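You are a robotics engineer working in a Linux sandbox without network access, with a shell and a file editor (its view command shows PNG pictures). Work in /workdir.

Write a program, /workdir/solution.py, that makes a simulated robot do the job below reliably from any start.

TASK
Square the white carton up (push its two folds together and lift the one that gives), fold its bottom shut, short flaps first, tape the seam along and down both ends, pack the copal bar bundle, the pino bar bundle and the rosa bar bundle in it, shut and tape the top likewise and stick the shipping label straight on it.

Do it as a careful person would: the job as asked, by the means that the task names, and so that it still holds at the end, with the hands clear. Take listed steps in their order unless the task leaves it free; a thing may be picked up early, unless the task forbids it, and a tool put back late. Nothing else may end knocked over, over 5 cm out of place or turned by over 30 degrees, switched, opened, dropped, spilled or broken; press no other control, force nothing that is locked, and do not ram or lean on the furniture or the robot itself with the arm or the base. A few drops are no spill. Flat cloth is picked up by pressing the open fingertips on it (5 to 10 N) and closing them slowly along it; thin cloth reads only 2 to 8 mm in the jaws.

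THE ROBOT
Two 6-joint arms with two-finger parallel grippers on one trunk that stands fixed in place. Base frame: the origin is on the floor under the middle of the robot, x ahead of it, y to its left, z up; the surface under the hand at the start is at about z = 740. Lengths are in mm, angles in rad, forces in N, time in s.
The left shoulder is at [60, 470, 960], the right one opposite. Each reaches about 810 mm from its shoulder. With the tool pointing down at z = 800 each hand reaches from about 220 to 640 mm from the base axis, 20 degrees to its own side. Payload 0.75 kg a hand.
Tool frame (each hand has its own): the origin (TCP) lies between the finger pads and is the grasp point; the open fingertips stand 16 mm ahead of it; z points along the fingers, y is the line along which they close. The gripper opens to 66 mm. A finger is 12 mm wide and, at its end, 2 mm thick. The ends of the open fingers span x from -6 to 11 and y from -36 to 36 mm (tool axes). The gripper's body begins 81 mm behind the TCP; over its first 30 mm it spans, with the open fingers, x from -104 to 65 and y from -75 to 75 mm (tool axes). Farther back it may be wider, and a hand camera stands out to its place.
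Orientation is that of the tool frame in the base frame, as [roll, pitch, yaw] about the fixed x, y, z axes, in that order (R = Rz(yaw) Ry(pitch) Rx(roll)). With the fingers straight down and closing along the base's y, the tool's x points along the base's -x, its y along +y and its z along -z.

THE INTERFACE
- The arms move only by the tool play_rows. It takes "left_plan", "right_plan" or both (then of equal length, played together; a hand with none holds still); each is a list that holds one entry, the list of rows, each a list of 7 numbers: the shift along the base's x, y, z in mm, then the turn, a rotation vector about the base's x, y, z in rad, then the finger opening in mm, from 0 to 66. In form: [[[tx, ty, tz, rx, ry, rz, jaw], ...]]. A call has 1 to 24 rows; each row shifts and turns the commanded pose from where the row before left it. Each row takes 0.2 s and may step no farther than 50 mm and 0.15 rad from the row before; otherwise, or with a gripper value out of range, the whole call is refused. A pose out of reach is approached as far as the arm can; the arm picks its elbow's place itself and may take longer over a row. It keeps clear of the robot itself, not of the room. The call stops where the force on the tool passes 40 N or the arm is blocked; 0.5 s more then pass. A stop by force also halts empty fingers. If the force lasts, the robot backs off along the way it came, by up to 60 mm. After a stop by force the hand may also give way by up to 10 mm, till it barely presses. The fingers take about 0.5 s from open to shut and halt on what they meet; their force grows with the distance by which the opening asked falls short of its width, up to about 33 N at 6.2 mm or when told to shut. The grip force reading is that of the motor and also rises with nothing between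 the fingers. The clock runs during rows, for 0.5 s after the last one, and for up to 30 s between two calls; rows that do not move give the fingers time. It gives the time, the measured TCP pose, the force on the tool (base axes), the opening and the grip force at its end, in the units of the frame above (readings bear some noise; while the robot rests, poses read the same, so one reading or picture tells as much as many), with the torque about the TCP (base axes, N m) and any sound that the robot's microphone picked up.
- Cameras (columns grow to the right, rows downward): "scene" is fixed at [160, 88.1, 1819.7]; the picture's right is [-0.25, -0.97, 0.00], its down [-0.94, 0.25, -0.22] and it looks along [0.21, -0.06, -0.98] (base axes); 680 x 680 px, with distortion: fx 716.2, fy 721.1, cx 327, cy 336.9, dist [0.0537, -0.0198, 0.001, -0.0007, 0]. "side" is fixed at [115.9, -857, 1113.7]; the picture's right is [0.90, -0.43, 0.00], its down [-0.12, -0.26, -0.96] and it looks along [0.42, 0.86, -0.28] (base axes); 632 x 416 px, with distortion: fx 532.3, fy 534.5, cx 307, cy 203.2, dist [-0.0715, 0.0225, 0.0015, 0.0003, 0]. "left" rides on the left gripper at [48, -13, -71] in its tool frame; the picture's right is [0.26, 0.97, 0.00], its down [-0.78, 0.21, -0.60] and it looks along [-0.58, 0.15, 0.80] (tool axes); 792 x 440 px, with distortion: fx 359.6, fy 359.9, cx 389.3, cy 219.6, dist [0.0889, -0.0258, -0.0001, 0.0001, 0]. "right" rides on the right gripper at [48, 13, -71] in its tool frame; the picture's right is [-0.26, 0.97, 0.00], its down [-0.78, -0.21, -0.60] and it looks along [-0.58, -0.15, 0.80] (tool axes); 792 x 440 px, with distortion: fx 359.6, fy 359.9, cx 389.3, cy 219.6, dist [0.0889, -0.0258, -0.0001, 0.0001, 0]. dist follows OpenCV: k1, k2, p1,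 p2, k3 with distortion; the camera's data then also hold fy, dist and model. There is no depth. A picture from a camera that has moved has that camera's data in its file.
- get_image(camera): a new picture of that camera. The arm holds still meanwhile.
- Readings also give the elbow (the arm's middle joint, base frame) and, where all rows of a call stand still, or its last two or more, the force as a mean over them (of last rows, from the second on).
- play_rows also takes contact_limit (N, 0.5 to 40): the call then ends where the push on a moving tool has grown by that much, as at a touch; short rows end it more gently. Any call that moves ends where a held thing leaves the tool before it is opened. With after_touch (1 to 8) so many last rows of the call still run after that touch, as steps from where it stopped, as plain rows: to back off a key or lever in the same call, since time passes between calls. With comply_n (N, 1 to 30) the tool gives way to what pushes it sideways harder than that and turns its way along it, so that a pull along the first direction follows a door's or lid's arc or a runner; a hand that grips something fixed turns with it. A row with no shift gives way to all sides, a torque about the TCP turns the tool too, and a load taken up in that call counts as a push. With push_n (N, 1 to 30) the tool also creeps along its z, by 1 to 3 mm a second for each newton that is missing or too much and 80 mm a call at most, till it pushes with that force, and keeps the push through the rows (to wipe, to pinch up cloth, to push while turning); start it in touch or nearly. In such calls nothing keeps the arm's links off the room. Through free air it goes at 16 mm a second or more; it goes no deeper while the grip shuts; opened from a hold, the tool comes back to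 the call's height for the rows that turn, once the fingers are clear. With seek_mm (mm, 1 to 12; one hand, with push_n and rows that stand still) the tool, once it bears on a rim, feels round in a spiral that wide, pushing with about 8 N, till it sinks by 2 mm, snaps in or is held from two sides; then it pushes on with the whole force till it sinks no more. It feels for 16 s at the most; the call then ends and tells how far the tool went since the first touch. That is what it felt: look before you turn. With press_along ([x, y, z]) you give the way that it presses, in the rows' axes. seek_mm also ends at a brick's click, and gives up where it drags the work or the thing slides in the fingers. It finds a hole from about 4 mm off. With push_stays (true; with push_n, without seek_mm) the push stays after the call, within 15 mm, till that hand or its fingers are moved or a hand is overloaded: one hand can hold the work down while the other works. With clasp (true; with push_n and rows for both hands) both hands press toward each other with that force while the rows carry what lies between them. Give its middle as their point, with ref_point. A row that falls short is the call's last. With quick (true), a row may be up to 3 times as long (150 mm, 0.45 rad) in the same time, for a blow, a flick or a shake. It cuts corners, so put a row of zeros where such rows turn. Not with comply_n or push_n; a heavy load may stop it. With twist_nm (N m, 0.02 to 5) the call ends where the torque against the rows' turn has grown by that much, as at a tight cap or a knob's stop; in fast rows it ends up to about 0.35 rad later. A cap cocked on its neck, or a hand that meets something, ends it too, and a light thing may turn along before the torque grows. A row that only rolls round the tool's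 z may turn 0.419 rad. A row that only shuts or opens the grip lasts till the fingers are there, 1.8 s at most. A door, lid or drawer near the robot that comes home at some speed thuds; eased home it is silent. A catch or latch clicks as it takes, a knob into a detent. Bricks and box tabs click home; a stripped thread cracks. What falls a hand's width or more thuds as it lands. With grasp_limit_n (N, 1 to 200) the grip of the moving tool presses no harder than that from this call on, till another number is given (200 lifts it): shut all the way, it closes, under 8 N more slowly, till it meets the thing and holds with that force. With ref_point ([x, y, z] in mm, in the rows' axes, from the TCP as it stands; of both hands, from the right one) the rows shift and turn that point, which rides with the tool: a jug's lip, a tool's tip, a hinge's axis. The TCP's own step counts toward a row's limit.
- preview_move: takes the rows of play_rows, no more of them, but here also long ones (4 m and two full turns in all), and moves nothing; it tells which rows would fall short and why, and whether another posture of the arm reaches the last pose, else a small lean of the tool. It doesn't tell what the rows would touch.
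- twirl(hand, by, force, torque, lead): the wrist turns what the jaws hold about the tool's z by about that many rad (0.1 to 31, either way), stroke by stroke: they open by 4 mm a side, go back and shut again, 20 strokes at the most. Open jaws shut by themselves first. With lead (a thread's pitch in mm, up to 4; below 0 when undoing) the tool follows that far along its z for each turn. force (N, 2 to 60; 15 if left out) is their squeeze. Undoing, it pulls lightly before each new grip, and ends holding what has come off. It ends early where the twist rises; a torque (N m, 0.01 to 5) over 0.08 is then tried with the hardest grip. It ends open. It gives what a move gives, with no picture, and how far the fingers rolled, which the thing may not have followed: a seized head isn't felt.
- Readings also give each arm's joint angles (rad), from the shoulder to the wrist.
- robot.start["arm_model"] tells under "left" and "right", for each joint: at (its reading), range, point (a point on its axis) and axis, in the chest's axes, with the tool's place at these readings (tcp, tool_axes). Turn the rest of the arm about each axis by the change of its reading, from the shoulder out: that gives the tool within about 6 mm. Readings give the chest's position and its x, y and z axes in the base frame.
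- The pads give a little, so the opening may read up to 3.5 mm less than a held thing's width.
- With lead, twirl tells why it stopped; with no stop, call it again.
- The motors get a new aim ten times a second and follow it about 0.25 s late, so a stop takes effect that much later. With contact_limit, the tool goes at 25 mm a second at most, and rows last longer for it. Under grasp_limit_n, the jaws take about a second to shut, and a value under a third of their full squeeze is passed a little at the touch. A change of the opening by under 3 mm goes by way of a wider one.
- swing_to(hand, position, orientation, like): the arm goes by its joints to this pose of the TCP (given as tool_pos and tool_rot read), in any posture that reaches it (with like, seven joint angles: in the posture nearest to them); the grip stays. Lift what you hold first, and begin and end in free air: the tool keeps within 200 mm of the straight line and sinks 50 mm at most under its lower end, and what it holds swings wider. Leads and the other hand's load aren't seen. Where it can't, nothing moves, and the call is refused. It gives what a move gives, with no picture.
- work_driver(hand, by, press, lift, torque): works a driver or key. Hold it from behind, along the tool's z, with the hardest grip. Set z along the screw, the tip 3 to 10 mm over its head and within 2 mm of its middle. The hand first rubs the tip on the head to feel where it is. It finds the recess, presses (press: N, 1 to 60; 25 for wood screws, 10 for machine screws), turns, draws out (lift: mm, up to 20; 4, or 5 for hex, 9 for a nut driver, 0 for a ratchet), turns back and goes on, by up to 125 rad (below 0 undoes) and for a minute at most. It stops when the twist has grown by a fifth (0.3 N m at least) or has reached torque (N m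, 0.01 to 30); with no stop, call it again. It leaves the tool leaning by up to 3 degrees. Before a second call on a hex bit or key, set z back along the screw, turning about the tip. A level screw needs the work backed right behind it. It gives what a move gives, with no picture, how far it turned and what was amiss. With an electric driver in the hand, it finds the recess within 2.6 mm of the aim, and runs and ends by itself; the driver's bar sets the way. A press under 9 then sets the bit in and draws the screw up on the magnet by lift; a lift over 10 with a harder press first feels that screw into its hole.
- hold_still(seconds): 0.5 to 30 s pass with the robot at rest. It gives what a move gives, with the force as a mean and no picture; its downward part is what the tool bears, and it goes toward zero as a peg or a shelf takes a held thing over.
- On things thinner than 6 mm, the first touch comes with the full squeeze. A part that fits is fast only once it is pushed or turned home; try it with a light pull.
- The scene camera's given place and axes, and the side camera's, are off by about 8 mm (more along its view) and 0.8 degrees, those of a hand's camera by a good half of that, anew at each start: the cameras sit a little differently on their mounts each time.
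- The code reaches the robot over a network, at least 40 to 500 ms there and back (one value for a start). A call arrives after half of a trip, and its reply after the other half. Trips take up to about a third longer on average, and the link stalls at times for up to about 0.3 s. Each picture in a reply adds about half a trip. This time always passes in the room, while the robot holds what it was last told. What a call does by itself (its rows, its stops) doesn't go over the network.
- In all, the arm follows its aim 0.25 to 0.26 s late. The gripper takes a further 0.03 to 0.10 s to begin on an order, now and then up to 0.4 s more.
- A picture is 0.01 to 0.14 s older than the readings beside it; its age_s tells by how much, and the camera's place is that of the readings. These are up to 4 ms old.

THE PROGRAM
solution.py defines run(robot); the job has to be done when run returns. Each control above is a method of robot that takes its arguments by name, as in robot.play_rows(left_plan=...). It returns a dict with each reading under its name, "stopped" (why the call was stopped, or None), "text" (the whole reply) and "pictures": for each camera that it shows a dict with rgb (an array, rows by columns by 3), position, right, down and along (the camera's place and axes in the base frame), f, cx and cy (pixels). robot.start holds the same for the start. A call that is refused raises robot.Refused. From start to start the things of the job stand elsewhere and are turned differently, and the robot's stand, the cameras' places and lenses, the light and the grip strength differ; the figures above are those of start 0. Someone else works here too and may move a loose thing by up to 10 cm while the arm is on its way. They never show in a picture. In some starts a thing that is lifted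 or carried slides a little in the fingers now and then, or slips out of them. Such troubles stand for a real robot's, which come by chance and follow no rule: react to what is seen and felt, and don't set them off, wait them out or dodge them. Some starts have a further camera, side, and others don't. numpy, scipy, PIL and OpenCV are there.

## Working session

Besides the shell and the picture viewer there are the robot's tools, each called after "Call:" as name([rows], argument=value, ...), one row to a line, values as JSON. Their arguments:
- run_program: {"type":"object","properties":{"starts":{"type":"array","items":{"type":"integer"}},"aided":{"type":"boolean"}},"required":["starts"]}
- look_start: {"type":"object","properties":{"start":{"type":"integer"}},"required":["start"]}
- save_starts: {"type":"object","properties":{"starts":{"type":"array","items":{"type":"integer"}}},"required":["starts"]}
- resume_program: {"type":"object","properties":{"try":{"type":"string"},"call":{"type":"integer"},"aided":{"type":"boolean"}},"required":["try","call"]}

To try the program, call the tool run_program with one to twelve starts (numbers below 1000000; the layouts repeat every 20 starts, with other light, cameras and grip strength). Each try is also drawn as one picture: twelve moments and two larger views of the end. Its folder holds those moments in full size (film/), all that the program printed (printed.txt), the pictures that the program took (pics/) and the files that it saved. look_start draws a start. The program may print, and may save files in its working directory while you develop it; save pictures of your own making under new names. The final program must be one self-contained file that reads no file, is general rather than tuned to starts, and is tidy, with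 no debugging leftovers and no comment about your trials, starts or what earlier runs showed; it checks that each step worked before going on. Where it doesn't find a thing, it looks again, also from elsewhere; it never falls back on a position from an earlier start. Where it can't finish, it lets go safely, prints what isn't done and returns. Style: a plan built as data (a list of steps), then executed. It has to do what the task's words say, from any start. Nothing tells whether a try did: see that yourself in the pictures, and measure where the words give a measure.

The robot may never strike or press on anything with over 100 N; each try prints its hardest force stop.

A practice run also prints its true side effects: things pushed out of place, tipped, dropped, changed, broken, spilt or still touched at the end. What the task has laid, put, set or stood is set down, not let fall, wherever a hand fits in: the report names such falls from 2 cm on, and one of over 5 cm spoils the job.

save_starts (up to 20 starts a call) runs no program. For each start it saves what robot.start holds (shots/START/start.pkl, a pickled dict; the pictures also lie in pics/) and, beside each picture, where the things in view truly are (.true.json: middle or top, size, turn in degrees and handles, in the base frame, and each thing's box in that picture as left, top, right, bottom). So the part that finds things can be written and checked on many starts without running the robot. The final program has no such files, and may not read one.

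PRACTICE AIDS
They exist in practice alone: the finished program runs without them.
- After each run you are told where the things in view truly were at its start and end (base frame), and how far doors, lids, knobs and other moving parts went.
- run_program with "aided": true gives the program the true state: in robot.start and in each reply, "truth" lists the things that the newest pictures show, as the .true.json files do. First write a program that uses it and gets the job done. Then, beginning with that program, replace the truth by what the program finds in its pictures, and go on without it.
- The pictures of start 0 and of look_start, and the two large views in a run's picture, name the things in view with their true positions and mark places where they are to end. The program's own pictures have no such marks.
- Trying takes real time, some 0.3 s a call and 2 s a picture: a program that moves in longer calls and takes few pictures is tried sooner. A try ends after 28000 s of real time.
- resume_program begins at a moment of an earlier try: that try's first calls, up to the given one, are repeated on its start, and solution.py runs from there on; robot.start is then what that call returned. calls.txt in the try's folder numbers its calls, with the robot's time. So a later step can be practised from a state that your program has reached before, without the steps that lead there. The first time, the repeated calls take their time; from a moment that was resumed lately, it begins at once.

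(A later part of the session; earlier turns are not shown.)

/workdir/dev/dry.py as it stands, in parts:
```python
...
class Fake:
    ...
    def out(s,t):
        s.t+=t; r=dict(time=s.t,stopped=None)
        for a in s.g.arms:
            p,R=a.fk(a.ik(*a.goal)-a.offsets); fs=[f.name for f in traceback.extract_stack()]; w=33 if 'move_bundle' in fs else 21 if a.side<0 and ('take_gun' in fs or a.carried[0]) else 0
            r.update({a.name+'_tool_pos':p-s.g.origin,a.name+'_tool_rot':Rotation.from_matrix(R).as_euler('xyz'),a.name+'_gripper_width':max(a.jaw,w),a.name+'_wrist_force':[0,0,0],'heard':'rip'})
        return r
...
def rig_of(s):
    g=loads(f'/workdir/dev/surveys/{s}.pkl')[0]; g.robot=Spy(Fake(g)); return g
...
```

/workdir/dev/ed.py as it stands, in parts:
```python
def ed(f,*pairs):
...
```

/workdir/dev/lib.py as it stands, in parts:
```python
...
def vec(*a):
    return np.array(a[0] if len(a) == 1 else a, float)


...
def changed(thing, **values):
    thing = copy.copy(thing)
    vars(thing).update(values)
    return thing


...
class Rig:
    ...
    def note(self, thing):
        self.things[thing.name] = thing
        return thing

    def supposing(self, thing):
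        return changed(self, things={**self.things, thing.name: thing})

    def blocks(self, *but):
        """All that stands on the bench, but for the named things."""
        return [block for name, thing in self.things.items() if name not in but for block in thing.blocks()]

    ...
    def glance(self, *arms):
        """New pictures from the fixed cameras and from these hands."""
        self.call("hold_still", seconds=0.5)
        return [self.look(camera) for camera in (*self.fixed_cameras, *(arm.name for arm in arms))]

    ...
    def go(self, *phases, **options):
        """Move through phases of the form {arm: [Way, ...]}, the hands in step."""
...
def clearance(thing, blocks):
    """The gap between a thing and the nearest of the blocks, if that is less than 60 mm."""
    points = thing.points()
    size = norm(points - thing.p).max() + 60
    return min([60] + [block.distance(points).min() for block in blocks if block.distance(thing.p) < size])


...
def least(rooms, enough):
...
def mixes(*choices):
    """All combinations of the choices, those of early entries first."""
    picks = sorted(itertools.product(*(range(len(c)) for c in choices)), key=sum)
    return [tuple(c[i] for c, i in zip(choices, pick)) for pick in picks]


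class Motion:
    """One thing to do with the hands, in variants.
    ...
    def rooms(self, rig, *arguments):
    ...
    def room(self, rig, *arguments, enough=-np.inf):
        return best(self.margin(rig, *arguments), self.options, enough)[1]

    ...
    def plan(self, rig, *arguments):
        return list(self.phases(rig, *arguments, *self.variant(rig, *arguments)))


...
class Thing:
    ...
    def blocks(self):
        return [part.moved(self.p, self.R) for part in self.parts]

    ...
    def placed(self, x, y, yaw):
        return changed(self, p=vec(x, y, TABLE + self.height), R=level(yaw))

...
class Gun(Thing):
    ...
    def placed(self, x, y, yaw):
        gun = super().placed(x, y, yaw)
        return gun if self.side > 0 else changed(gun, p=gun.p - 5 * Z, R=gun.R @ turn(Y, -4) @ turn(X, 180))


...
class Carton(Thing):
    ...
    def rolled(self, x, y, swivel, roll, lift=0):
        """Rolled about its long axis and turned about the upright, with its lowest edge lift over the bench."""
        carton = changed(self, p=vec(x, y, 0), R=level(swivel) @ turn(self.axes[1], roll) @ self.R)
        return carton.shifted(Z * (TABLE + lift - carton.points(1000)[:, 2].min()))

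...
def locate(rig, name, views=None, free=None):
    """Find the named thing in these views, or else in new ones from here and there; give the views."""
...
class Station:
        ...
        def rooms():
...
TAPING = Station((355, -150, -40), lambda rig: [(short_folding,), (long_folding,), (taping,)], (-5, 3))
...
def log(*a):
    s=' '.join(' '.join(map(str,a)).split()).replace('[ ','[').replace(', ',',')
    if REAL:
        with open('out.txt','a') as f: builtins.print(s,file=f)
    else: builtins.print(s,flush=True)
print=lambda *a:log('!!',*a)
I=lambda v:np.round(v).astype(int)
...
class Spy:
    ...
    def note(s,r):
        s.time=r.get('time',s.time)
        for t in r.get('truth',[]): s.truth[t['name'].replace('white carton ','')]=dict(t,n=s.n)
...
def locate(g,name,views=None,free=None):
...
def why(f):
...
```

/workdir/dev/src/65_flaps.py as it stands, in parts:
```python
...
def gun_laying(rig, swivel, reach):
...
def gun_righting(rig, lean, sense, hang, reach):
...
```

```bash
cd /workdir/dev; cat src/55_bundles*; cat harness.py; cat f; cat ed.py
```

```text
# ---------------------------------------------------------------- steps: the bundles

WORK_AREA = Block((330, -250, TABLE), (190, 370, 200))   # what both hands reach, with room for them
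FLOOR = 2 * CARD
SLOTS = dict(zip(BUNDLES, (-1, 1, 0)))                   # near side, far side, middle


def lowering(arm, states, grip):
    """Phases that take a bundle through the states, let go of it and go back."""
    yield {arm: [state.brought(grip, speed=100) for state in states] + [stay()]}
    yield {arm: [stay(4, jaw=38)] + [state.gripped(grip, speed=100) for state in states[-2::-1]]}


@Motion("move a bundle", (10, 20, 28), (0, 20, -20), (0, 180), (10, 30, -5), touches=("carton",))
def fetching(rig, name, states, lean, along, about, draw):
    bundle = rig.things[name]
    bundle = changed(bundle, R=bundle.R @ level(about))
    grip = vec(along, 0, 13.5), leaning(X, lean, -X)
    raised = bundle.shifted(32 * Z - draw * bundle.R[:, 0] * bundle.R[0, 0])
    yield {rig.left: [bundle.gripped(grip, 100 * Z, jaw=48, hop=True)]}
    yield {rig.left: [bundle.gripped(grip, 18 * Z), bundle.gripped(grip, speed=30), stay(2), stay(4, jaw=0)]}
    yield {rig.left: [raised.brought(grip, speed=80), raised.shifted(Z * (states[0].p - raised.p)).brought(grip),
                      states[0].brought(grip, hop=True)]}
    yield from lowering(rig.left, states, grip)


def move_bundle(rig, name, states):
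    arm = rig.left

    def holds():
        return 20 < arm.width < 40

    def go_holding(phase):
        rig.go(phase)
        check(holds(), f"the {name} bundle is not in the hand")

    def seen_grip():
        return grip_on(rig, arm, name, meant, (8, 0, 3, 0, 6), [arm], (0, 30, -30, 60, -60)) or meant

    take, carry, *_ = approach(rig, name, fetching, name, states)
    lying, meant = rig.things[name], states[0].grip(carry[arm][-1].tip, carry[arm][-1].R)
    go_holding(take)
    check(abs(seen_grip()[0][0] - meant[0][0]) < 20, f"the {name} bundle has moved")
    try:
        go_holding(carry)
        lower, leave = lowering(arm, states, (seen_grip()[0], meant[1]))
        go_holding(lower)
    except Trouble:
        if holds():
            raised, high, over = carry[arm]
            rig.go({arm: [Way(by=Z * (over.tip - arm.tip), speed=80), changed(high, hop=True)]},
                   *lowering(arm, [raised.leaves, lying], meant))
        raise
    rig.go(leave)


def make_room(rig, name):
    """Lay a bundle aside if it lies where the carton is to be worked on."""
    def states(place):
        return [bundle.placed(*place).shifted(Z * up) for up in (40, 10, 0.5)]

    def margin(place, enough):
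        there = bundle.placed(*place)
        points = there.points()
        if WORK_AREA.distance(points).min() < 0 or not rig.is_bare(there.p + (points - there.p) * 1.15):
            return -np.inf
        gap = clearance(there, rig.blocks(name)) - 18
        return gap if gap <= enough else min(gap, fetching.room(rig, name, states(place), enough=enough))

    if WORK_AREA.distance(rig.things[name].points()).min() > -3:
        return
    locate(rig, name, rig.glance())
    bundle = rig.things[name]
    places = sorted(itertools.product(range(280, 660, 20), range(140, 480, 15), (0, -25, 25, -50, -90)),
                    key=lambda place: norm(place[:2] - bundle.p[:2]) + abs(place[2]) / 2)
    move_bundle(rig, name, states(choose("lay a bundle aside", margin, places)))
    rig.go({rig.left: [Way(by=70 * Z)]})
    locate(rig, name, rig.glance(rig.left))
    check(WORK_AREA.distance(rig.things[name].points()).min() > -12, f"the {name} bundle is still in the way")


def slot(rig, name):
    """The states of a bundle on its way down into the carton; at the sides it leans, for the hand's sake."""
    carton, (foot, u, n), side = rig.carton, rig.carton.axes, SLOTS[name]
    foot = foot - sum(out * FLAP / 2 * sin(np.clip(carton.fold(out), 0, 22)) for out in (u, -u))
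    bundle = changed(rig.things[name], R=turn(u, 11 * side) @ frame(Z, u))
    return [changed(bundle, p=foot + n * side * out + Z * (FLOOR + 1.3 + 3 * abs(side) + up))
            for out, up in ((18, 180), (27, 25), (30, 0))]


def pack(rig, name):
    rig.park(rig.right)
    move_bundle(rig, name, slot(rig, name))
    check(norm(rig.left.pose[0] - rig.left.goal[0]) < 10, "the hand is caught in the carton")
    del rig.things[name]
    locate(rig, "carton", rig.glance(rig.left))


@Motion("part the bundles", (10, 20, 28), touches=("carton",))
def parting(rig, lean):
    foot, u, _ = rig.carton.axes
    yield {rig.left: [Way(tip=foot + 200 * Z, R=leaning(u, lean, -u), jaw=0, hop=True), Way(tip=foot + 45 * Z),
                      Way(tip=foot + 14 * Z, speed=60), *(stay(jaw=jaw) for jaw in range(16, 53, 6)), stay(3)]}
    yield {rig.left: [stay(2, jaw=20), Way(tip=foot + 200 * Z)]}


def part_bundles(rig):
    """Push the first two bundles to the walls, so that the third can lie between them."""
    spread, leave = parting.plan(rig)
    rig.go(spread)
    width = rig.left.width
    rig.go(leave)
    check(width > 44, "the bundles do not part")
    locate(rig, "carton", rig.glance(rig.left))




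# ================================================================ DEV HARNESS
import os, pickle, time, builtins, glob, traceback, io
from scipy.optimize import least_squares
np.set_printoptions(suppress=True,precision=1,linewidth=220)
T0=time.time(); REAL=os.getcwd().startswith('/workdir/runs'); cv2.setNumThreads(1)
def log(*a):
    s=' '.join(' '.join(map(str,a)).split()).replace('[ ','[').replace(', ',',')
    if REAL:
        with open('out.txt','a') as f: builtins.print(s,file=f)
    else: builtins.print(s,flush=True)
print=lambda *a:log('!!',*a)
I=lambda v:np.round(v).astype(int)
class Pk(pickle.Pickler):
    def persistent_id(s,o):
        if isinstance(o,type) and o.__module__==Rig.__module__ and globals().get(o.__name__) is o: return o.__name__
class Un(pickle.Unpickler):
    def persistent_load(s,k): return globals()[k]
def dump(o,f,mode='ab'):
    if REAL or mode=='wb':
        with open(f,mode) as f: Pk(f).dump(o)
def loads(f):
    out=[]
    with open(f,'rb') as f:
        while True:
            try: out.append(Un(f).load())
            except (EOFError,pickle.UnpicklingError): return out
View.__getstate__=lambda s:{k:v for k,v in vars(s).items() if k not in('rgb','image','paints','arm_depth')}
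class Spy:
    def __init__(s,robot): s.r=robot; s.start=robot.start; s.Refused=robot.Refused; s.n=0; s.pics=0; s.truth={}; s.time=0; s.note(s.start)
    def note(s,r):
        s.time=r.get('time',s.time)
        for t in r.get('truth',[]): s.truth[t['name'].replace('white carton ','')]=dict(t,n=s.n)
    def __getattr__(s,k):
        def f(**a):
            r=getattr(s.r,k)(**a); s.n+=1; s.note(r); s.reply=r; return r
        return f
NAMES=dict(gun='red tape gun',feeder='label feeder',leaflet='leaflet',label='shipping label',**{n:n+' bar bundle' for n in BUNDLES})
def true_carton(T,fresh=0):
    n=max(t['n'] for k,t in T.items() if 'wall' in k or 'flap' in k); F={k:t for k,t in T.items() if t['n']>=n-fresh}; c=Carton('carton')
    c.opened=max((T[k] for k in('left wall','right wall') if k in T),key=lambda t:t['n'])['now']
    c.flaps=vec([[T.get(f'{s} {e} flap',{}).get('now',0) for s in('front','right','back','left')] for e in('bottom','top')])
    names=['white carton','right wall','back wall','left wall']+[f'{s} {e} flap' for e in('bottom','top') for s in('front','right','back','left')]
    m,p=map(vec,zip(*[(b.p,F[k]['centre']) for k,b in zip(names,c.parts) if k in F])); c.R=Rotation.align_vectors(p-p.mean(0),m-m.mean(0))[0].as_matrix(); c.p=p.mean(0)-c.R@m.mean(0); return c
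def true_thing(T,name,shift=None):
    if 'white carton' not in T: return None
    if name=='carton': th=true_carton(T)
    else:
        t=T.get(NAMES[name])
        if not t: return None
        th=dict(gun=Gun,feeder=Feeder,leaflet=Leaflet,label=Label).get(name,Bundle)(name)
        th=th.placed(*(t['handles'][0] if name=='gun' else t['centre'])[:2],t['yaw']+90*(name!='gun')); th.tilt=t['tilt']
        if name in BUNDLES or name=='label': th.p[2]=t['centre'][2]-12.5*(name!='label')
    if shift: th=changed(th,p=shift[1]@th.p+shift[0],R=shift[1]@th.R)
    return th
def cstr(c): return f"{I(c.place)} k{np.degrees(np.arcsin(np.clip(c.R[2,1],-1,1))):.0f} z{c.p[2]-740:.0f} o{c.opened:.0f} f{I(c.folds)}" if c.opened>8 else str(I(c.place))
def error_of(a,t):
    e=np.r_[(a.foot-t.foot)[:2],a.p[2]-t.p[2],wrap(a.yaw-t.yaw,180)]
    return np.r_[e,a.opened-t.opened,a.folds-t.folds] if a.name=='carton' and t.opened>8 else e
def gun_truth(g):
    t=g.robot.truth.get('red tape gun')
    if not t or not g.shift: return
    R=g.right; Q=R.pose[1]; h,c=[(g.shift[1]@vec(x)+g.shift[0]-R.tip)@Q for x in(t['handles'][0],t['centre'])]
    def rot(x): return turn(X,x[2])@level(x[1])@leaning(X,x[0],Z)
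    def res(x):
        G=rot(x); return np.r_[57*(unit(G@(c-h))-unit(vec(94.3,16,0))),np.degrees(np.arccos((Q@G.T)[2,2]))-t['tilt'],x[2]/12]
    G=rot(least_squares(res,[47,0,0]).x); return vec(94.3,16,2)-G@c,G
def gstr(h):
    if not h: return '-'
    G=h[1]; return f'{I(h[0])}/{np.degrees(np.arcsin(G[0,2])):.1f}/{np.degrees(np.arcsin(G[0,1])):.1f}/t{np.degrees(np.arcsin(G[2,1])):.0f}'
class DevRig(Rig):
    shift=None; heard=""
    def __getstate__(s): return {k:v for k,v in vars(s).items() if k not in('robot','album')}
    def __copy__(s): o=object.__new__(type(s)); vars(o).update(vars(s)); return o
    def true(s,name): return true_thing(s.robot.truth,name,s.shift)
    def call(s,control,**a):
        n=s.robot.n
        try: Rig.call(s,control,**a)
        finally:
            if s.robot.n>n and REAL:
                r=s.robot.reply; h=str(r.get('heard') or '')
                if h: log('  heard',f'#{s.robot.n}',{k:h.count(k) for k in('rip','snap','thud','click','crack') if k in h} or h)
                if r['stopped']: s.say(control)
                for k in r:
                    if 'out of reach' in k: s.say(control); log('#0',k,r[k])
                dump(dict(n=s.robot.n,time=r['time'],control=control,args=a,truth=s.robot.truth,arms=s.arms,heard=h,text=r['text'] if r['stopped'] else '',torque=[r[x.name+'_ft_torque'] for x in s.arms]),'log.pkl')
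    def look(s,c):
        v=Rig.look(s,c); v.n=s.robot.n; dump(dict(view=v,truth=s.robot.truth,things=s.things,shift=s.shift),'views.pkl'); return v
    def feel_down(s,*a):
        h=Rig.feel_down(s,*a)
        if REAL: log('  floors',{a.name[0]:round(float(v),1) for a,v in h.items()})
        return h
    def say(s,tag,*x):
        log(f"#{s.robot.n} {tag}",*[f"| {a.name[0]} {I(a.tip)} F{I(a.force)} w{a.width:.0f}" for a in s.arms],*x)
_locate,_grip_on,_attempt,_choose,_support=locate,grip_on,attempt,choose,support; SUP=[]
def support(*a,**k):
    r=_support(*a,**k); SUP.append(int(10*r)); return r
def locate(g,name,views=None,free=None):
    old=g.things[name]; SUP.clear()
    try: out=_locate(g,name,views,free)
    except Trouble:
        t=g.true(name); log(f'  LOST {name} #{g.robot.n}',SUP[:12],t and (cstr(t) if name=='carton' else (I(t.p),round(t.yaw),t.tilt)))
        if not(HELP and t): raise
        g.note(changed(old,**vars(t))); return g.glance(*g.arms)
    a,t=g.things[name],g.true(name); s=f'  see {name} #{g.robot.n} {cstr(a) if name=="carton" else I(a.place)} s{SUP[:5]} moved{I(error_of(a,old)[[0,1,3]])}'
    if t:
        e=error_of(a,t); bad=np.abs(e[:4]).max()>6 or np.abs(e).max()>9; s+=f' err{I(e)}'+' BAD'*int(bad)
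        if bad and HELP: g.note(changed(a,**vars(t)))
    log(s); return out
def grip_on(g,arm,name,grip,*a):
    SUP.clear(); r=_grip_on(g,arm,name,grip,*a); t=None
    if name=='gun': t=gun_truth(g)
    elif g.true(name): t=changed(g.things[name].held(arm.tip,arm.pose[1],grip),p=g.true(name).p).grip(arm.tip,arm.pose[1])
    s=f'  grip {name} #{g.robot.n} meant{gstr(grip)} seen{gstr(r)} true{gstr(t)} s{SUP} w{arm.width}'
    if name=='label' and t: s=f"  grip label #{g.robot.n} s{SUP} seen{r and (I(r[0]),round(-yaw_of(r[1][:,2]),1))} true{I(t[0])} {wrap(g.true(name).yaw-yaw_of(arm.pose[1][:,2])):.1f}"
    if name=='gun' and t:
        e=(Gun.roller-r[0])@r[1]@t[1].T-(Gun.roller-t[0]) if r else vec(99,0,0); s+=f' roller err{I(e)}'
        if HELP and norm(e)>8: r=t; s+=' BAD'
    log(s); return r
def why(f):
    global margins
    W=[]; old=margins
    def spy(ways,blocks=(),touched=(),cargo=None):
        names=[a.name[0]+k for a in ways for k in('.reach','.jump')]+[f'{a.name[0]}.{k}' for a in ways for k in['bench','stand','footL','footR']+[f'b{I(b.p)}' for b in blocks]+[f't{I(b.p)}' for b in touched]]+['arms']
        for k,m in zip(names,old(ways,blocks,touched,cargo)):
            i=np.unravel_index(m.argmin(),m.shape); x=''
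            if 'reach' in k:
                a=[a for a in ways if a.name[0]==k[0]][0]; p,R,_=poses(a,ways[a],999); q=a.ik(p[i[0]],R[i[0]])-a.offsets; j=np.minimum(q-JOINT_MIN,JOINT_MAX-q); x=f'q{j.argmin()+1}={q[j.argmin()]:.1f}' if abs(300*j.min()-m.min())<.01 else ''
            W.append((m.min(),f'{k}{[int(j) for j in i]}{x}')); yield m
    margins=spy
    try: m=f()
    finally: margins=old
    return f'm{m:.0f} '+(min(W)[1] if min(W)[0]<=m else 'thing')*int(m<10)
def variant(s,rig,*a):
    o,m=best(s.margin(rig,*a),s.options)
    if m<TALK: log('  plan',s.purpose,o,why(lambda:least(s.rooms(rig,*a,*o),-np.inf)))
    if m<-3 and REAL: raise Trouble('there is no room to '+s.purpose)
    return o
Motion.variant=variant; TALK=4; SPLIT={}
def choose(what,margin,options):
    t=time.time(); o,m=best(margin,options)
    if what=='move the hands':
        if m<TALK: log('  travel',[getattr(x,'name',x) for x in o],why(lambda:margin(o,0)),[f.name for f in traceback.extract_stack()[-5:-3]])
    else: log('  choose',what.split()[0],o if o is None else I(o),f'm{m:.0f} {time.time()-t:.0f}s')
    if m<-3 and REAL or o is None: raise Trouble('there is no room to '+what)
    return o
_bp=Station.best_place
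def bp(s,*a):
    t=time.time(); o,m=_bp(s,*a); log('  choose work',o if o is None else I(o),f'm{m:.0f} {time.time()-t:.0f}s'); return o,m
Station.best_place=bp
def attempt(g,title,action,*args):
    i=next((i for i,s in enumerate(PLAN) if s.title==title),None); sp=g.robot
    if i is not None and REAL:
        dump(dict(i=i,n=sp.n,time=sp.time,truth=sp.truth,rig=g),'marks.pkl'); t=g.true('carton')
        log(f'={i} {action.__name__} #{sp.n} {sp.time:.0f}s',cstr(t) if t and cstr(t)!=getattr(g,'said','') else ''); g.said=t and cstr(t)
    global CALL_ROWS; CALL_ROWS=SPLIT.get(i,24)
    ok=_attempt(g,title,action,*args)
    if action is survey and ok and g.true('carton'):
        a,b=map(vec,zip(*[(t.foot,g.true(k).foot) for k,t in g.things.items() if g.true(k) and norm(t.foot-g.true(k).foot)<25])); A,B=a-a.mean(0),b-b.mean(0)
        R=about_z(np.cross(B,A)[:,2].sum()/(B*B).sum()); g.shift=a.mean(0)-R@b.mean(0),R
        log('  survey',f'z{g.origin[2]:.1f} front {g.bench_front}',*[f'{k}{I(e)}' for k,t in g.things.items() if g.true(k) and np.abs(e:=error_of(t,g.true(k))).max()>2.5],'' if 'leaflet' in g.things else 'NO LEAFLET')
    return ok
def report(g):
    c=g.true('carton')
    if c:
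        o,u,n=c.axes; log('END',cstr(c),'low',I(c.flaps[1-c.upper]),*[f'{k}{I((t.p-o)@frame(Z,u))}/{wrap(t.yaw-c.yaw,180):.0f}/{t.tilt}' for k in(*BUNDLES,'label') if (t:=g.true(k))])
    log(f'END #{g.robot.n} {g.robot.time:.0f}s real {time.time()-T0:.0f} cpu {time.process_time():.0f}')
def run(robot):
    sp=Spy(robot); g=DevRig(sp); i=0
    if sp.time>2:
        ms=[m for r,n in RESUME for m in loads(f'/workdir/runs/{r}/marks.pkl') if m['n']==n]
        m=min(ms,key=lambda m:sum(norm(a.read-b.read) for a,b in zip(m['rig'].arms,g.arms))+abs(m['time']-sp.time)/100)
        g=m['rig']; g.robot=sp; sp.n=m['n']; sp.truth=m['truth'] if sp.truth else {}; i=m['i']
    try: execute(g,i)
    except Exception as e: log('EXC',repr(e),[f'{f.name}:{f.line[:70]}' for f in traceback.extract_tb(e.__traceback__)[-4:]])
    report(g)
#!/bin/bash
# f RUN [width] : only failures with their step header and the last sighting
for d in /workdir/runs/$1*; do echo "* $(basename $d)"; awk '/^=/{h=$0; s=""} /^see|^grip/{s=$0} /^!!|BAD|LOST|EXC|thud|^#[0-9]|^END \[/{if(h)print h; h=""; if(s&&s!=$0&&/^!!/)print s; s=""; print}' $d/out.txt | sed 's/Could not//; s/; .*;.*//' | cut -c1-${2:-150}; done
def ed(f,*pairs):
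    f=f if '/' in f or f.endswith('.py') else __import__('glob').glob(f'/workdir/dev/src/{f}*')[0]; s=open(f).read()
    for a,b in zip(pairs[::2],pairs[1::2]):
        if '...' in a and a not in s:
            x,y=a.split('...',1) if a.count('...')==1 else a.split('…'); i=s.index(x); j=s.index(y,i+len(x)); s=s[:i]+b+s[j+len(y):]
        else:
            assert s.count(a)==1,(s.count(a),a); s=s.replace(a,b)
    open(f,'w').write(s)
```

```bash
cd /workdir/dev; cat dry.py | head -50; cat src/10_arm.py; grep -h "GUN" ../runs/075*/out.txt | head -50; grep -h "see gun" ../runs/075*/out.txt | awk '{print $4,$5,$6,$7}' | tr '\n' ';' | cut -c1-1500
```

```text
# dry.py [layouts]: kinematic dry run of the whole plan
import lib; from lib import *
import sys
class Fake:
    class Refused(Exception): pass
    def __init__(s,g): s.g=g; s.start={}; s.t=0
    def out(s,t):
        s.t+=t; r=dict(time=s.t,stopped=None)
        for a in s.g.arms:
            p,R=a.fk(a.ik(*a.goal)-a.offsets); fs=[f.name for f in traceback.extract_stack()]; w=33 if 'move_bundle' in fs else 21 if a.side<0 and ('take_gun' in fs or a.carried[0]) else 0
            r.update({a.name+'_tool_pos':p-s.g.origin,a.name+'_tool_rot':Rotation.from_matrix(R).as_euler('xyz'),a.name+'_gripper_width':max(a.jaw,w),a.name+'_wrist_force':[0,0,0],'heard':'rip'})
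        return r
    def play_rows(s,**k): return s.out(len((k.get('left_plan') or k['right_plan'])[0])*.2+.8)
    def swing_to(s,**k): return s.out(3)
    def hold_still(s,seconds): return s.out(seconds+.3)
DevRig.look=lambda s,c:None; DevRig.true=lambda *a:None
def _loc(g,name,views=None,free=None):
    if not views: overview(g,g.things[name].p,0,free)
lib.shows_tape=lambda *a:not {'turn_over','stick_label'}&{f.name for f in traceback.extract_stack()}; lib.locate=_loc; lib.grip_on=lambda g,a,n,grip,*r:grip; lib.evidence=lambda v,p,*a:np.ones(p.shape[:-1])
def rig_of(s):
    g=loads(f'/workdir/dev/surveys/{s}.pkl')[0]; g.robot=Spy(Fake(g)); return g
def f(s,upto=99):
    g=rig_of(s); O=[]; t0=time.time()
    for i,st in enumerate(PLAN[:upto]):
        if i<2: continue
        lib.log=lambda *a:O.append(f'{i}:'+' '.join(map(str,a)).strip().replace('choose ',''))
        try: st.action(g,*st.arguments)
        except Trouble as e: O.append(f'{i} TROUBLE {e}'); break
    log(f'*{s} sim{g.robot.time:.0f} cpu{time.time()-t0:.0f}',' | '.join(O)); return g
if __name__=='__main__':
    from multiprocessing import Pool
    def h(s): f(s,int(os.environ.get('UPTO',99)))
    Pool(2).map(h,[int(a) for a in sys.argv[1:]] or range(20,40),1)
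# ---------------------------------------------------------------- arms

UPPER_ARM = vec(59.55, 0, 300)
FOREARM = 300.0
HAND = 199.8
TIP = 16.0
REACH = 598.0
JOINT_MIN = vec(-3.0, -1.7, 0.06, -3.0, 0.12, -3.02)
JOINT_MAX = vec(3.0, 1.19, 3.05, 3.0, 2.16, 3.02)
FRICTION = vec(3, 5, 5, 6, 4.5, 7) / 1000             # rad by which a joint stops short
LOAD_FRICTION = vec(0, 2.3, 1.2, 0, 0, 0) / 1000      # and more, per N m that it carries
COMPLIANCE = vec(5, 3.9, 1.7, 11, 4.5, 15) / 1000     # rad by which a joint yields per N m


class Arm:
    """Kinematics of one arm, with the joint offsets found by calibration."""

    def __init__(self, name, side):
        self.name = name
        self.side = side
        self.shoulder = vec(60, 470 * side, 960)
        self.offsets = np.zeros(6)   # true joint angles minus their readings
        self.read = None             # joint readings
        self.aim = None              # pose that the robot is being told
        self.goal = None             # true pose that the hand is meant to have
        self.lead = np.zeros(6)      # way in which each joint last moved
        self.jaw = 66.0
        self.push = np.zeros(3)      # force that the fingertips are meant to exert
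        self.carried = 0.0, Z        # weight in the hand and its place in the tool frame

    def chain(self, q):
        """A point and the direction of each joint axis, and the tool pose."""
        s = -self.side
        upper = about_z(s * q[0]) @ about_y(q[1])
        elbow = self.shoulder + upper @ UPPER_ARM
        fore = upper @ about_y(q[2]) @ about_z(s * q[3])
        wrist = elbow + FOREARM * fore[:, 2]
        R = fore @ about_y(q[4]) @ about_z(s * q[5])
        points = vec(self.shoulder, self.shoulder, elbow, wrist, wrist, wrist)
        axes = vec(s * Z, upper[:, 1], upper[:, 1], s * fore[:, 2], fore[:, 1], s * R[:, 2])
        return points, axes, (wrist + HAND * R[:, 2], R)

    def fk(self, q):
        return self.chain(q)[2]

    def ik(self, p, R):
        """The joint angles for a pose, or for each of a stack of poses."""
        s = -self.side
        w = p - HAND * R[..., 2] - self.shoulder
        upper, d = norm(UPPER_ARM), np.clip(norm(w), 50, 605)
        pan, dip = np.arctan2(w[..., 1], w[..., 0]), np.arctan2(norm(w[..., :2]), w[..., 2])
        lift = dip - np.arccos((upper**2 + d**2 - FOREARM**2) / (2 * upper * d))
        lift -= np.arctan2(UPPER_ARM[0], UPPER_ARM[2])
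        fore = dip + np.arccos((FOREARM**2 + d**2 - upper**2) / (2 * FOREARM * d))
        M = (about_y(-fore) @ about_z(-pan) @ R).T
        return vec(s * pan, lift, fore - lift, s * np.arctan2(M[2, 1], M[2, 0]),
                   np.arccos(np.clip(M[2, 2], -1, 1)), s * np.arctan2(M[1, 2], -M[0, 2])).T

    def slack(self, p, R):
        """How far a pose lies inside the arm's range, roughly in mm."""
        q = self.ik(p, R) - self.offsets
        stretch = norm(p - HAND * R[..., 2] - self.shoulder)
        return np.minimum(REACH - stretch, 300 * np.minimum(q - JOINT_MIN, JOINT_MAX - q).min(-1))

    def load(self, q, push):
        """Torque on each joint from the weights and from a push of the fingertips."""
        points, axes, (p, R) = self.chain(q)
        shoulder, elbow, wrist = points[1:4]
        forces = ((2, -7.8 * Z, 0.3 * shoulder + 0.7 * elbow), (3, -7.4 * Z, 0.35 * elbow + 0.65 * wrist),
                  (6, -7.3 * Z, wrist + R @ vec(-10, 0, 95)), (6, -push, p + TIP * R[:, 2]),
                  (6, -self.carried[0] * Z, p + R @ self.carried[1]))
        return sum((np.cross(at - points, force) * axes).sum(1) * (np.arange(6) < joints)
                   for joints, force, at in forces) / 1000

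    @property
    def pose(self):
        return self.fk(self.read + self.offsets)

    @property
    def tip(self):
        p, R = self.pose
        return p + TIP * R[:, 2]

    def toward(self, point):
        """The level direction from the shoulder to a point."""
        return heading(yaw_of(point - self.shoulder))

    def aim_for(self, p, R, push):
        """Take on a new goal; give the aim that makes up for the joints' friction and give."""
        q = self.ik(p, R)
        self.lead = np.clip(self.lead + (q - self.ik(*self.goal)) / 0.0015, -1, 1)
        self.goal, self.push = (p, R), push
        load = self.load(q, push)
        friction = FRICTION + LOAD_FRICTION * np.abs(load)
        return self.fk(q - self.offsets + friction * self.lead - COMPLIANCE * load)


GUN [[345.0,-467.0,769.0]] -12.0 0 [440.0,-470.0,769.0]
GUN [[346.0,-468.0,769.0]] -13.0 0 [441.0,-472.0,769.0]
GUN [[342.0,-464.0,769.0]] -13.0 0 [437.0,-468.0,769.0]
GUN [[343.0,-468.0,769.0]] -12.0 0 [438.0,-471.0,769.0]
GUN [[367.0,-471.0,769.0]] -15.0 0 [462.0,-478.0,769.0]
GUN [[234.0,-460.0,769.0]] -97.0 0 [240.0,-555.0,769.0]
GUN [[234.0,-460.0,769.0]] -97.0 0 [240.0,-555.0,769.0]
GUN [[564.0,-315.0,775.0]] 170.0 90 [473.0,-299.0,798.0]
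GUN [[564.0,-315.0,775.0]] 170.0 90 [473.0,-299.0,798.0]
GUN [[308.0,-504.0,769.0]] -6.0 0 [403.0,-497.0,769.0]
GUN [[303.0,-504.0,769.0]] -6.0 0 [398.0,-496.0,769.0]
GUN [[303.0,-504.0,769.0]] -6.0 0 [398.0,-496.0,769.0]
GUN [[269.0,-275.0,769.0]] -8.0 180 [359.0,-304.0,769.0]
GUN [[269.0,-275.0,769.0]] -8.0 180 [359.0,-304.0,769.0]
GUN [[430.0,-551.0,769.0]] 12.0 0 [518.0,-514.0,769.0]
GUN [[434.0,-549.0,769.0]] 12.0 0 [521.0,-512.0,769.0]
GUN [[435.0,-549.0,769.0]] 13.0 0 [522.0,-511.0,769.0]
GUN [[340.0,-581.0,769.0]] 11.0 0 [428.0,-546.0,769.0]
GUN [[581.0,-474.0,761.0]] 125.0 176 [542.0,-388.0,767.0]
GUN [[581.0,-474.0,761.0]] 125.0 176 [542.0,-388.0,767.0]
[338 -468 -14] s[7,7,0];[330 -590 1] s[0,9];[330 -590 0] s[9];[344 -472 -13] s[8];[344 -471 -13] s[7,7,0];[408 -493 -14] s[1,9];[409 -494 -14] s[8];[408 -493 -14] s[9];[345 -472 -14] s[8];[345 -472 -14] s[7,7,0];[499 -323 -21] s[0,0,6];[499 -322 -22] s[7,0,7];[343 -468 -13] s[8];[342 -468 -14] s[7,7,0];[318 -510 -9] s[0,8];[318 -510 -9] s[7,7,0];[344 -473 -13] s[8];[343 -472 -13] s[7,7,0];[367 -476 -16] s[8];[322 -578 10] s[6,6,2];[357 -578 -160] s[1,0,7];[356 -579 -160] s[6,1,6];[357 -578 -160] s[7,0,7];[230 -462 -97] s[2,7,0];[230 -462 -96] s[6,6,1];[415 -556 30] s[7,7,0];[310 -501 -6] s[7,7,0];[370 -512 -18] s[1,7,0];[370 -512 -18] s[8,7,0];[370 -513 -18] s[7,7,0];[316 -503 -5] s[7,7,3];[316 -503 -5] s[7,7,0];[317 -604 88] s[0,0,5];[315 -602 87] s[5,0,6];[311 -505 -5] s[0,7,2];[311 -503 -5] s[7,7,0];[305 -489 -18] s[6,7,0];[305 -490 -18] s[7,7,0];[426 -553 12] s[7,8,0];[460 -633 41] s[0,8];[461 -634 40] s[7,7,0];[431 -553 12] s[8];[430 -554 12] s[8];[546 -662 87] s[0,8];[547 -663 87] s[8];[434 -552 12] s[8];[434 -552 12] s[8];[417 -682 57] s[1,8];[417 -683 56] s[8];[435 -552 13] s[8];[435 -552 13] s[8];[332 -580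 10] s[8];[523 -600 128] s[1,8];[523 -601 128] s[8];[343 -582 11] s[8];[343 -582 11] s[8];[403 -410 2] s[8];[429 -519 -5] s[8];[591 -465 125] s[0,0,5];[592 -465 125] s[6,0,6];
```

```bash
cd /workdir/dev; export OMP_NUM_THREADS=1; ./mk.py; cat > mc.py <<'E'
from dry import *
from multiprocessing import Pool
SETS=dict(old=((0,25,-25,45,-45),(1,-1),(10,30,-10),(0.6,0.1,1)),new=((0,25,-25,45,-45),(1,-1),(10,30,-10,-25),(0.6,0.1,1,1.8,-0.6)))
def h(s):
    g=rig_of(s); rng=np.random.default_rng(s); c=changed(g.carton,opened=90).rolled(0,0,180,-90).placed(*TAPING.usual); g.note(c); gun=g.things['gun']; out=[]
    if gun.home is None: gun.home=gun.place
    while len(out)<5:
        pl=rng.uniform(280,600),rng.uniform(-680,-400),rng.uniform(-180,180); t=changed(gun,side=rng.choice([1,-1])).placed(*pl)
        if clearance(t,g.blocks('gun'))<3: continue
        r=[]
        for k,v in SETS.items():
            gun_righting.options=mixes(*v); r.append(gun_righting.room(g.supposing(t),enough=-4))
        out.append((s,*pl,t.side,*r))
    return out
R=vec(sum(Pool(2).map(h,range(20,40)),[])); log((R[:,5:]>-3).mean(0)); builtins.print(I(R[R[:,6]<-3]))
E
time python3 mc.py
```

```text
23 09:32
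[0.9 0.9]
[[  39  441 -529 -131    1   -4   -4]
 [  39  465 -458 -126    1   -4   -4]
 [  39  491 -621  -97   -1   -4   -4]
 [  39  352 -545   23    1   -4   -4]
 [  39  534 -647  127   -1   -4   -4]]
real	0m2.679s
user	0m4.661s
sys	0m0.064s
```

```bash
cd /workdir/dev; export OMP_NUM_THREADS=1; cat > t.py <<'E'
from dry import *
for s in range(20,40):
    g=rig_of(s); c=changed(g.carton,opened=90).rolled(0,0,180,-90).placed(*TAPING.usual); g.note(c); gun=g.things['gun']
    if gun.home is None: gun.home=gun.place
    log(s,I(gun.home),[why(lambda:least(gun_righting.rooms(g,0,se,ha,0.6),-np.inf)) for se in (1,) for ha in (10,30,-10,-25)])
E
python3 t.py
```

```text
20 [345 -469 15] ['m14 ','m25 ','m-1 r.reach[15]','m-56 r.reach[15]q5=2.3']
21 [338 -468 -14] ['m8 r.reach[15]q6=-3.0','m20 ','m3 r.reach[15]q6=-3.0','m-54 r.reach[15]q5=2.3']
22 [366 -486 -10] ['m3 r.reach[15]q6=-3.0','m-17 r.reach[17]q5=0.1','m-24 r.reach[15]','m-63 r.reach[15]']
23 [325 -580 10] ['m41 ','m30 ','m13 ','m-49 r.reach[15]q5=2.3']
24 [380 -488 -3] ['m-28 r.reach[15]q6=-3.1','m-89 r.jump[18,3]','m-38 r.reach[15]','m-78 r.reach[15]']
25 [376 -566 5] ['m23 ','m34 ','m-37 r.reach[15]','m-76 r.reach[15]']
26 [309 -489 18] ['m30 ','m22 ','m21 ','m-38 r.reach[15]q5=2.3']
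27 [367 -553 1] ['m32 ','m19 ','m-30 r.reach[15]','m-69 r.reach[15]']
28 [409 -554 30] ['m21 ','m41 ','m-35 r.reach[15]','m-71 r.reach[15]']
29 [311 -646 29] ['m38 ','m34 ','m41 ','m21 ']
30 [307 -504 -5] ['m-31 r.reach[15]q6=3.1','m-44 r.jump[18,3]','m-32 r.reach[15]q6=3.1','m-66 r.reach[15]q5=2.4']
31 [337 -541 6] ['m30 ','m25 ','m2 r.reach[15]','m-57 r.reach[15]q5=2.4']
32 [387 -670 5] ['m-7 r.reach[15]','m42 ','m-65 r.reach[15]','m-103 r.reach[15]']
33 [436 -602 13] ['m-29 r.reach[15]','m36 ','m-89 r.reach[15]','m-127 r.reach[15]']
34 [307 -554 15] ['m28 ','m24 ','m31 ','m-18 r.reach[15]q5=2.2']
35 [426 -551 12] ['m-13 r.reach[15]','m43 ','m-75 r.reach[15]','m-114 r.reach[15]']
36 [333 -580 11] ['m47 ','m30 ','m7 r.reach[15]','m-53 r.reach[15]q5=2.3']
37 [402 -411 1] ['m-23 r.reach[15]q6=-3.1','m-12 r.reach[15]q6=-3.1','m-62 r.reach[15]','m-102 r.reach[15]']
38 [333 -549 8] ['m23 ','m26 ','m7 r.reach[15]','m-54 r.reach[15]q5=2.3']
39 [435 -517 -4] ['m-34 r.reach[15]q6=3.1','m-31 r.reach[15]q6=3.1','m-92 r.reach[15]','m-133 r.reach[15]']
```

```bash
cd /workdir/dev; export OMP_NUM_THREADS=1; sed -i 's/(10,30,-10,-25),(0.6,0.1,1,1.8,-0.6)/(10,30,22,-10),(0.6,0.1,1,-0.6)/; s/len(out)<5/len(out)<12/; s/uniform(280,600)/uniform(260,660)/; s/mean(0))/sum(0),len(R))/' mc.py; python3 mc.py
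```

```text
[212 231] 240
[[  20  627 -657 -128    1  -18  -18]
 [  22  637 -480   80   -1  -31  -21]
 [  28  640 -531  103    1   -8   -8]
 [  28  645 -584 -116   -1  -24  -24]
 [  28  653 -563  -70   -1  -49  -20]
 [  31  621 -661   62    1  -32  -32]
 [  32  622 -678  -15   -1  -65   -7]
 [  39  582 -464    4   -1  -35  -24]
 [  39  356 -453 -170    1   -4   -4]]
```

```bash
cd /workdir/dev; export OMP_NUM_THREADS=1; python3 - <<'E'
from ed import ed
ed('65','''@Motion("pick the fallen tape gun up", (0, 25, -25, 45, -45), (1, -1), (10, 30, -10), (0.6, 0.1, 1), touches=("gun",))''','''@Motion("pick the fallen tape gun up", (0, 25, -25, 45, -45), (1, -1), (10, 30, 22, -10), (0.6, 0.1, 1, -0.6),
        touches=("gun",))''',
'''def lay_gun_down(rig):
    arm = rig.right
    if arm.carried[0]:
        lower, leave = gun_laying.plan(rig.supposing(rig.things["gun"].homed))
        rig.go(lower)
        arm.carried = 0.0, Z
        rig.go(leave)
        locate(rig, "gun", rig.glance(arm), [arm])
''','''def lay_gun_down(rig):
    arm, gun = rig.right, rig.things.get("gun")
    if arm.carried[0]:
        lower, leave = gun_laying.plan(rig.supposing(gun.homed))
        rig.go(lower)
        arm.carried = 0.0, Z
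        rig.go(leave)
        locate(rig, "gun", rig.glance(arm), [arm])
    elif gun and gun.hangs:   # it has slipped out and lies somewhere below, maybe on the wrong side
        rig.note(changed(gun, side=-1).placed(*gun.place))
''')
ed('40','''    @property
    def homed(self):''','''    @property
    def hangs(self):
        return abs(self.R[2, 2]) < 0.9

    @property
    def homed(self):''')
E
./mk.py dev; python3 dry.py 20 39 | cut -c1-400; ls ../runs | tail -3
```

```text
23 09:32
*20 sim702 cpu11 4:lay [480 245 0] m10 0s | 5:work [359 -64 -78] m8 4s | 7:work [355 -150 -40] m14 0s | 9:work [355 -150 -40] m14 0s | 16:work [350 -110 -68] m11 0s | 17:work [365 -64 -68] m9 2s | 25:work [355 -150 -46] m14 1s
*39 sim744 cpu58 3:lay [420 215 -90] m12 0s | 4:lay [300 365 0] m11 1s | 5:work [395 -136 -84] m15 1s | 7:work [337 -168 -46] m13 7s | 9:work [337 -168 -46] m13 7s | 16:work [350 -110 -62] m12 0s | 17:work [365 -64 -68] m9 2s | 25:work [337 -186 -52] m9 36s | 25:plan carry the carton by its short flaps (45,0,1,-1) m4 l.reach[16]
075_start76
075_start77
075_start79
```

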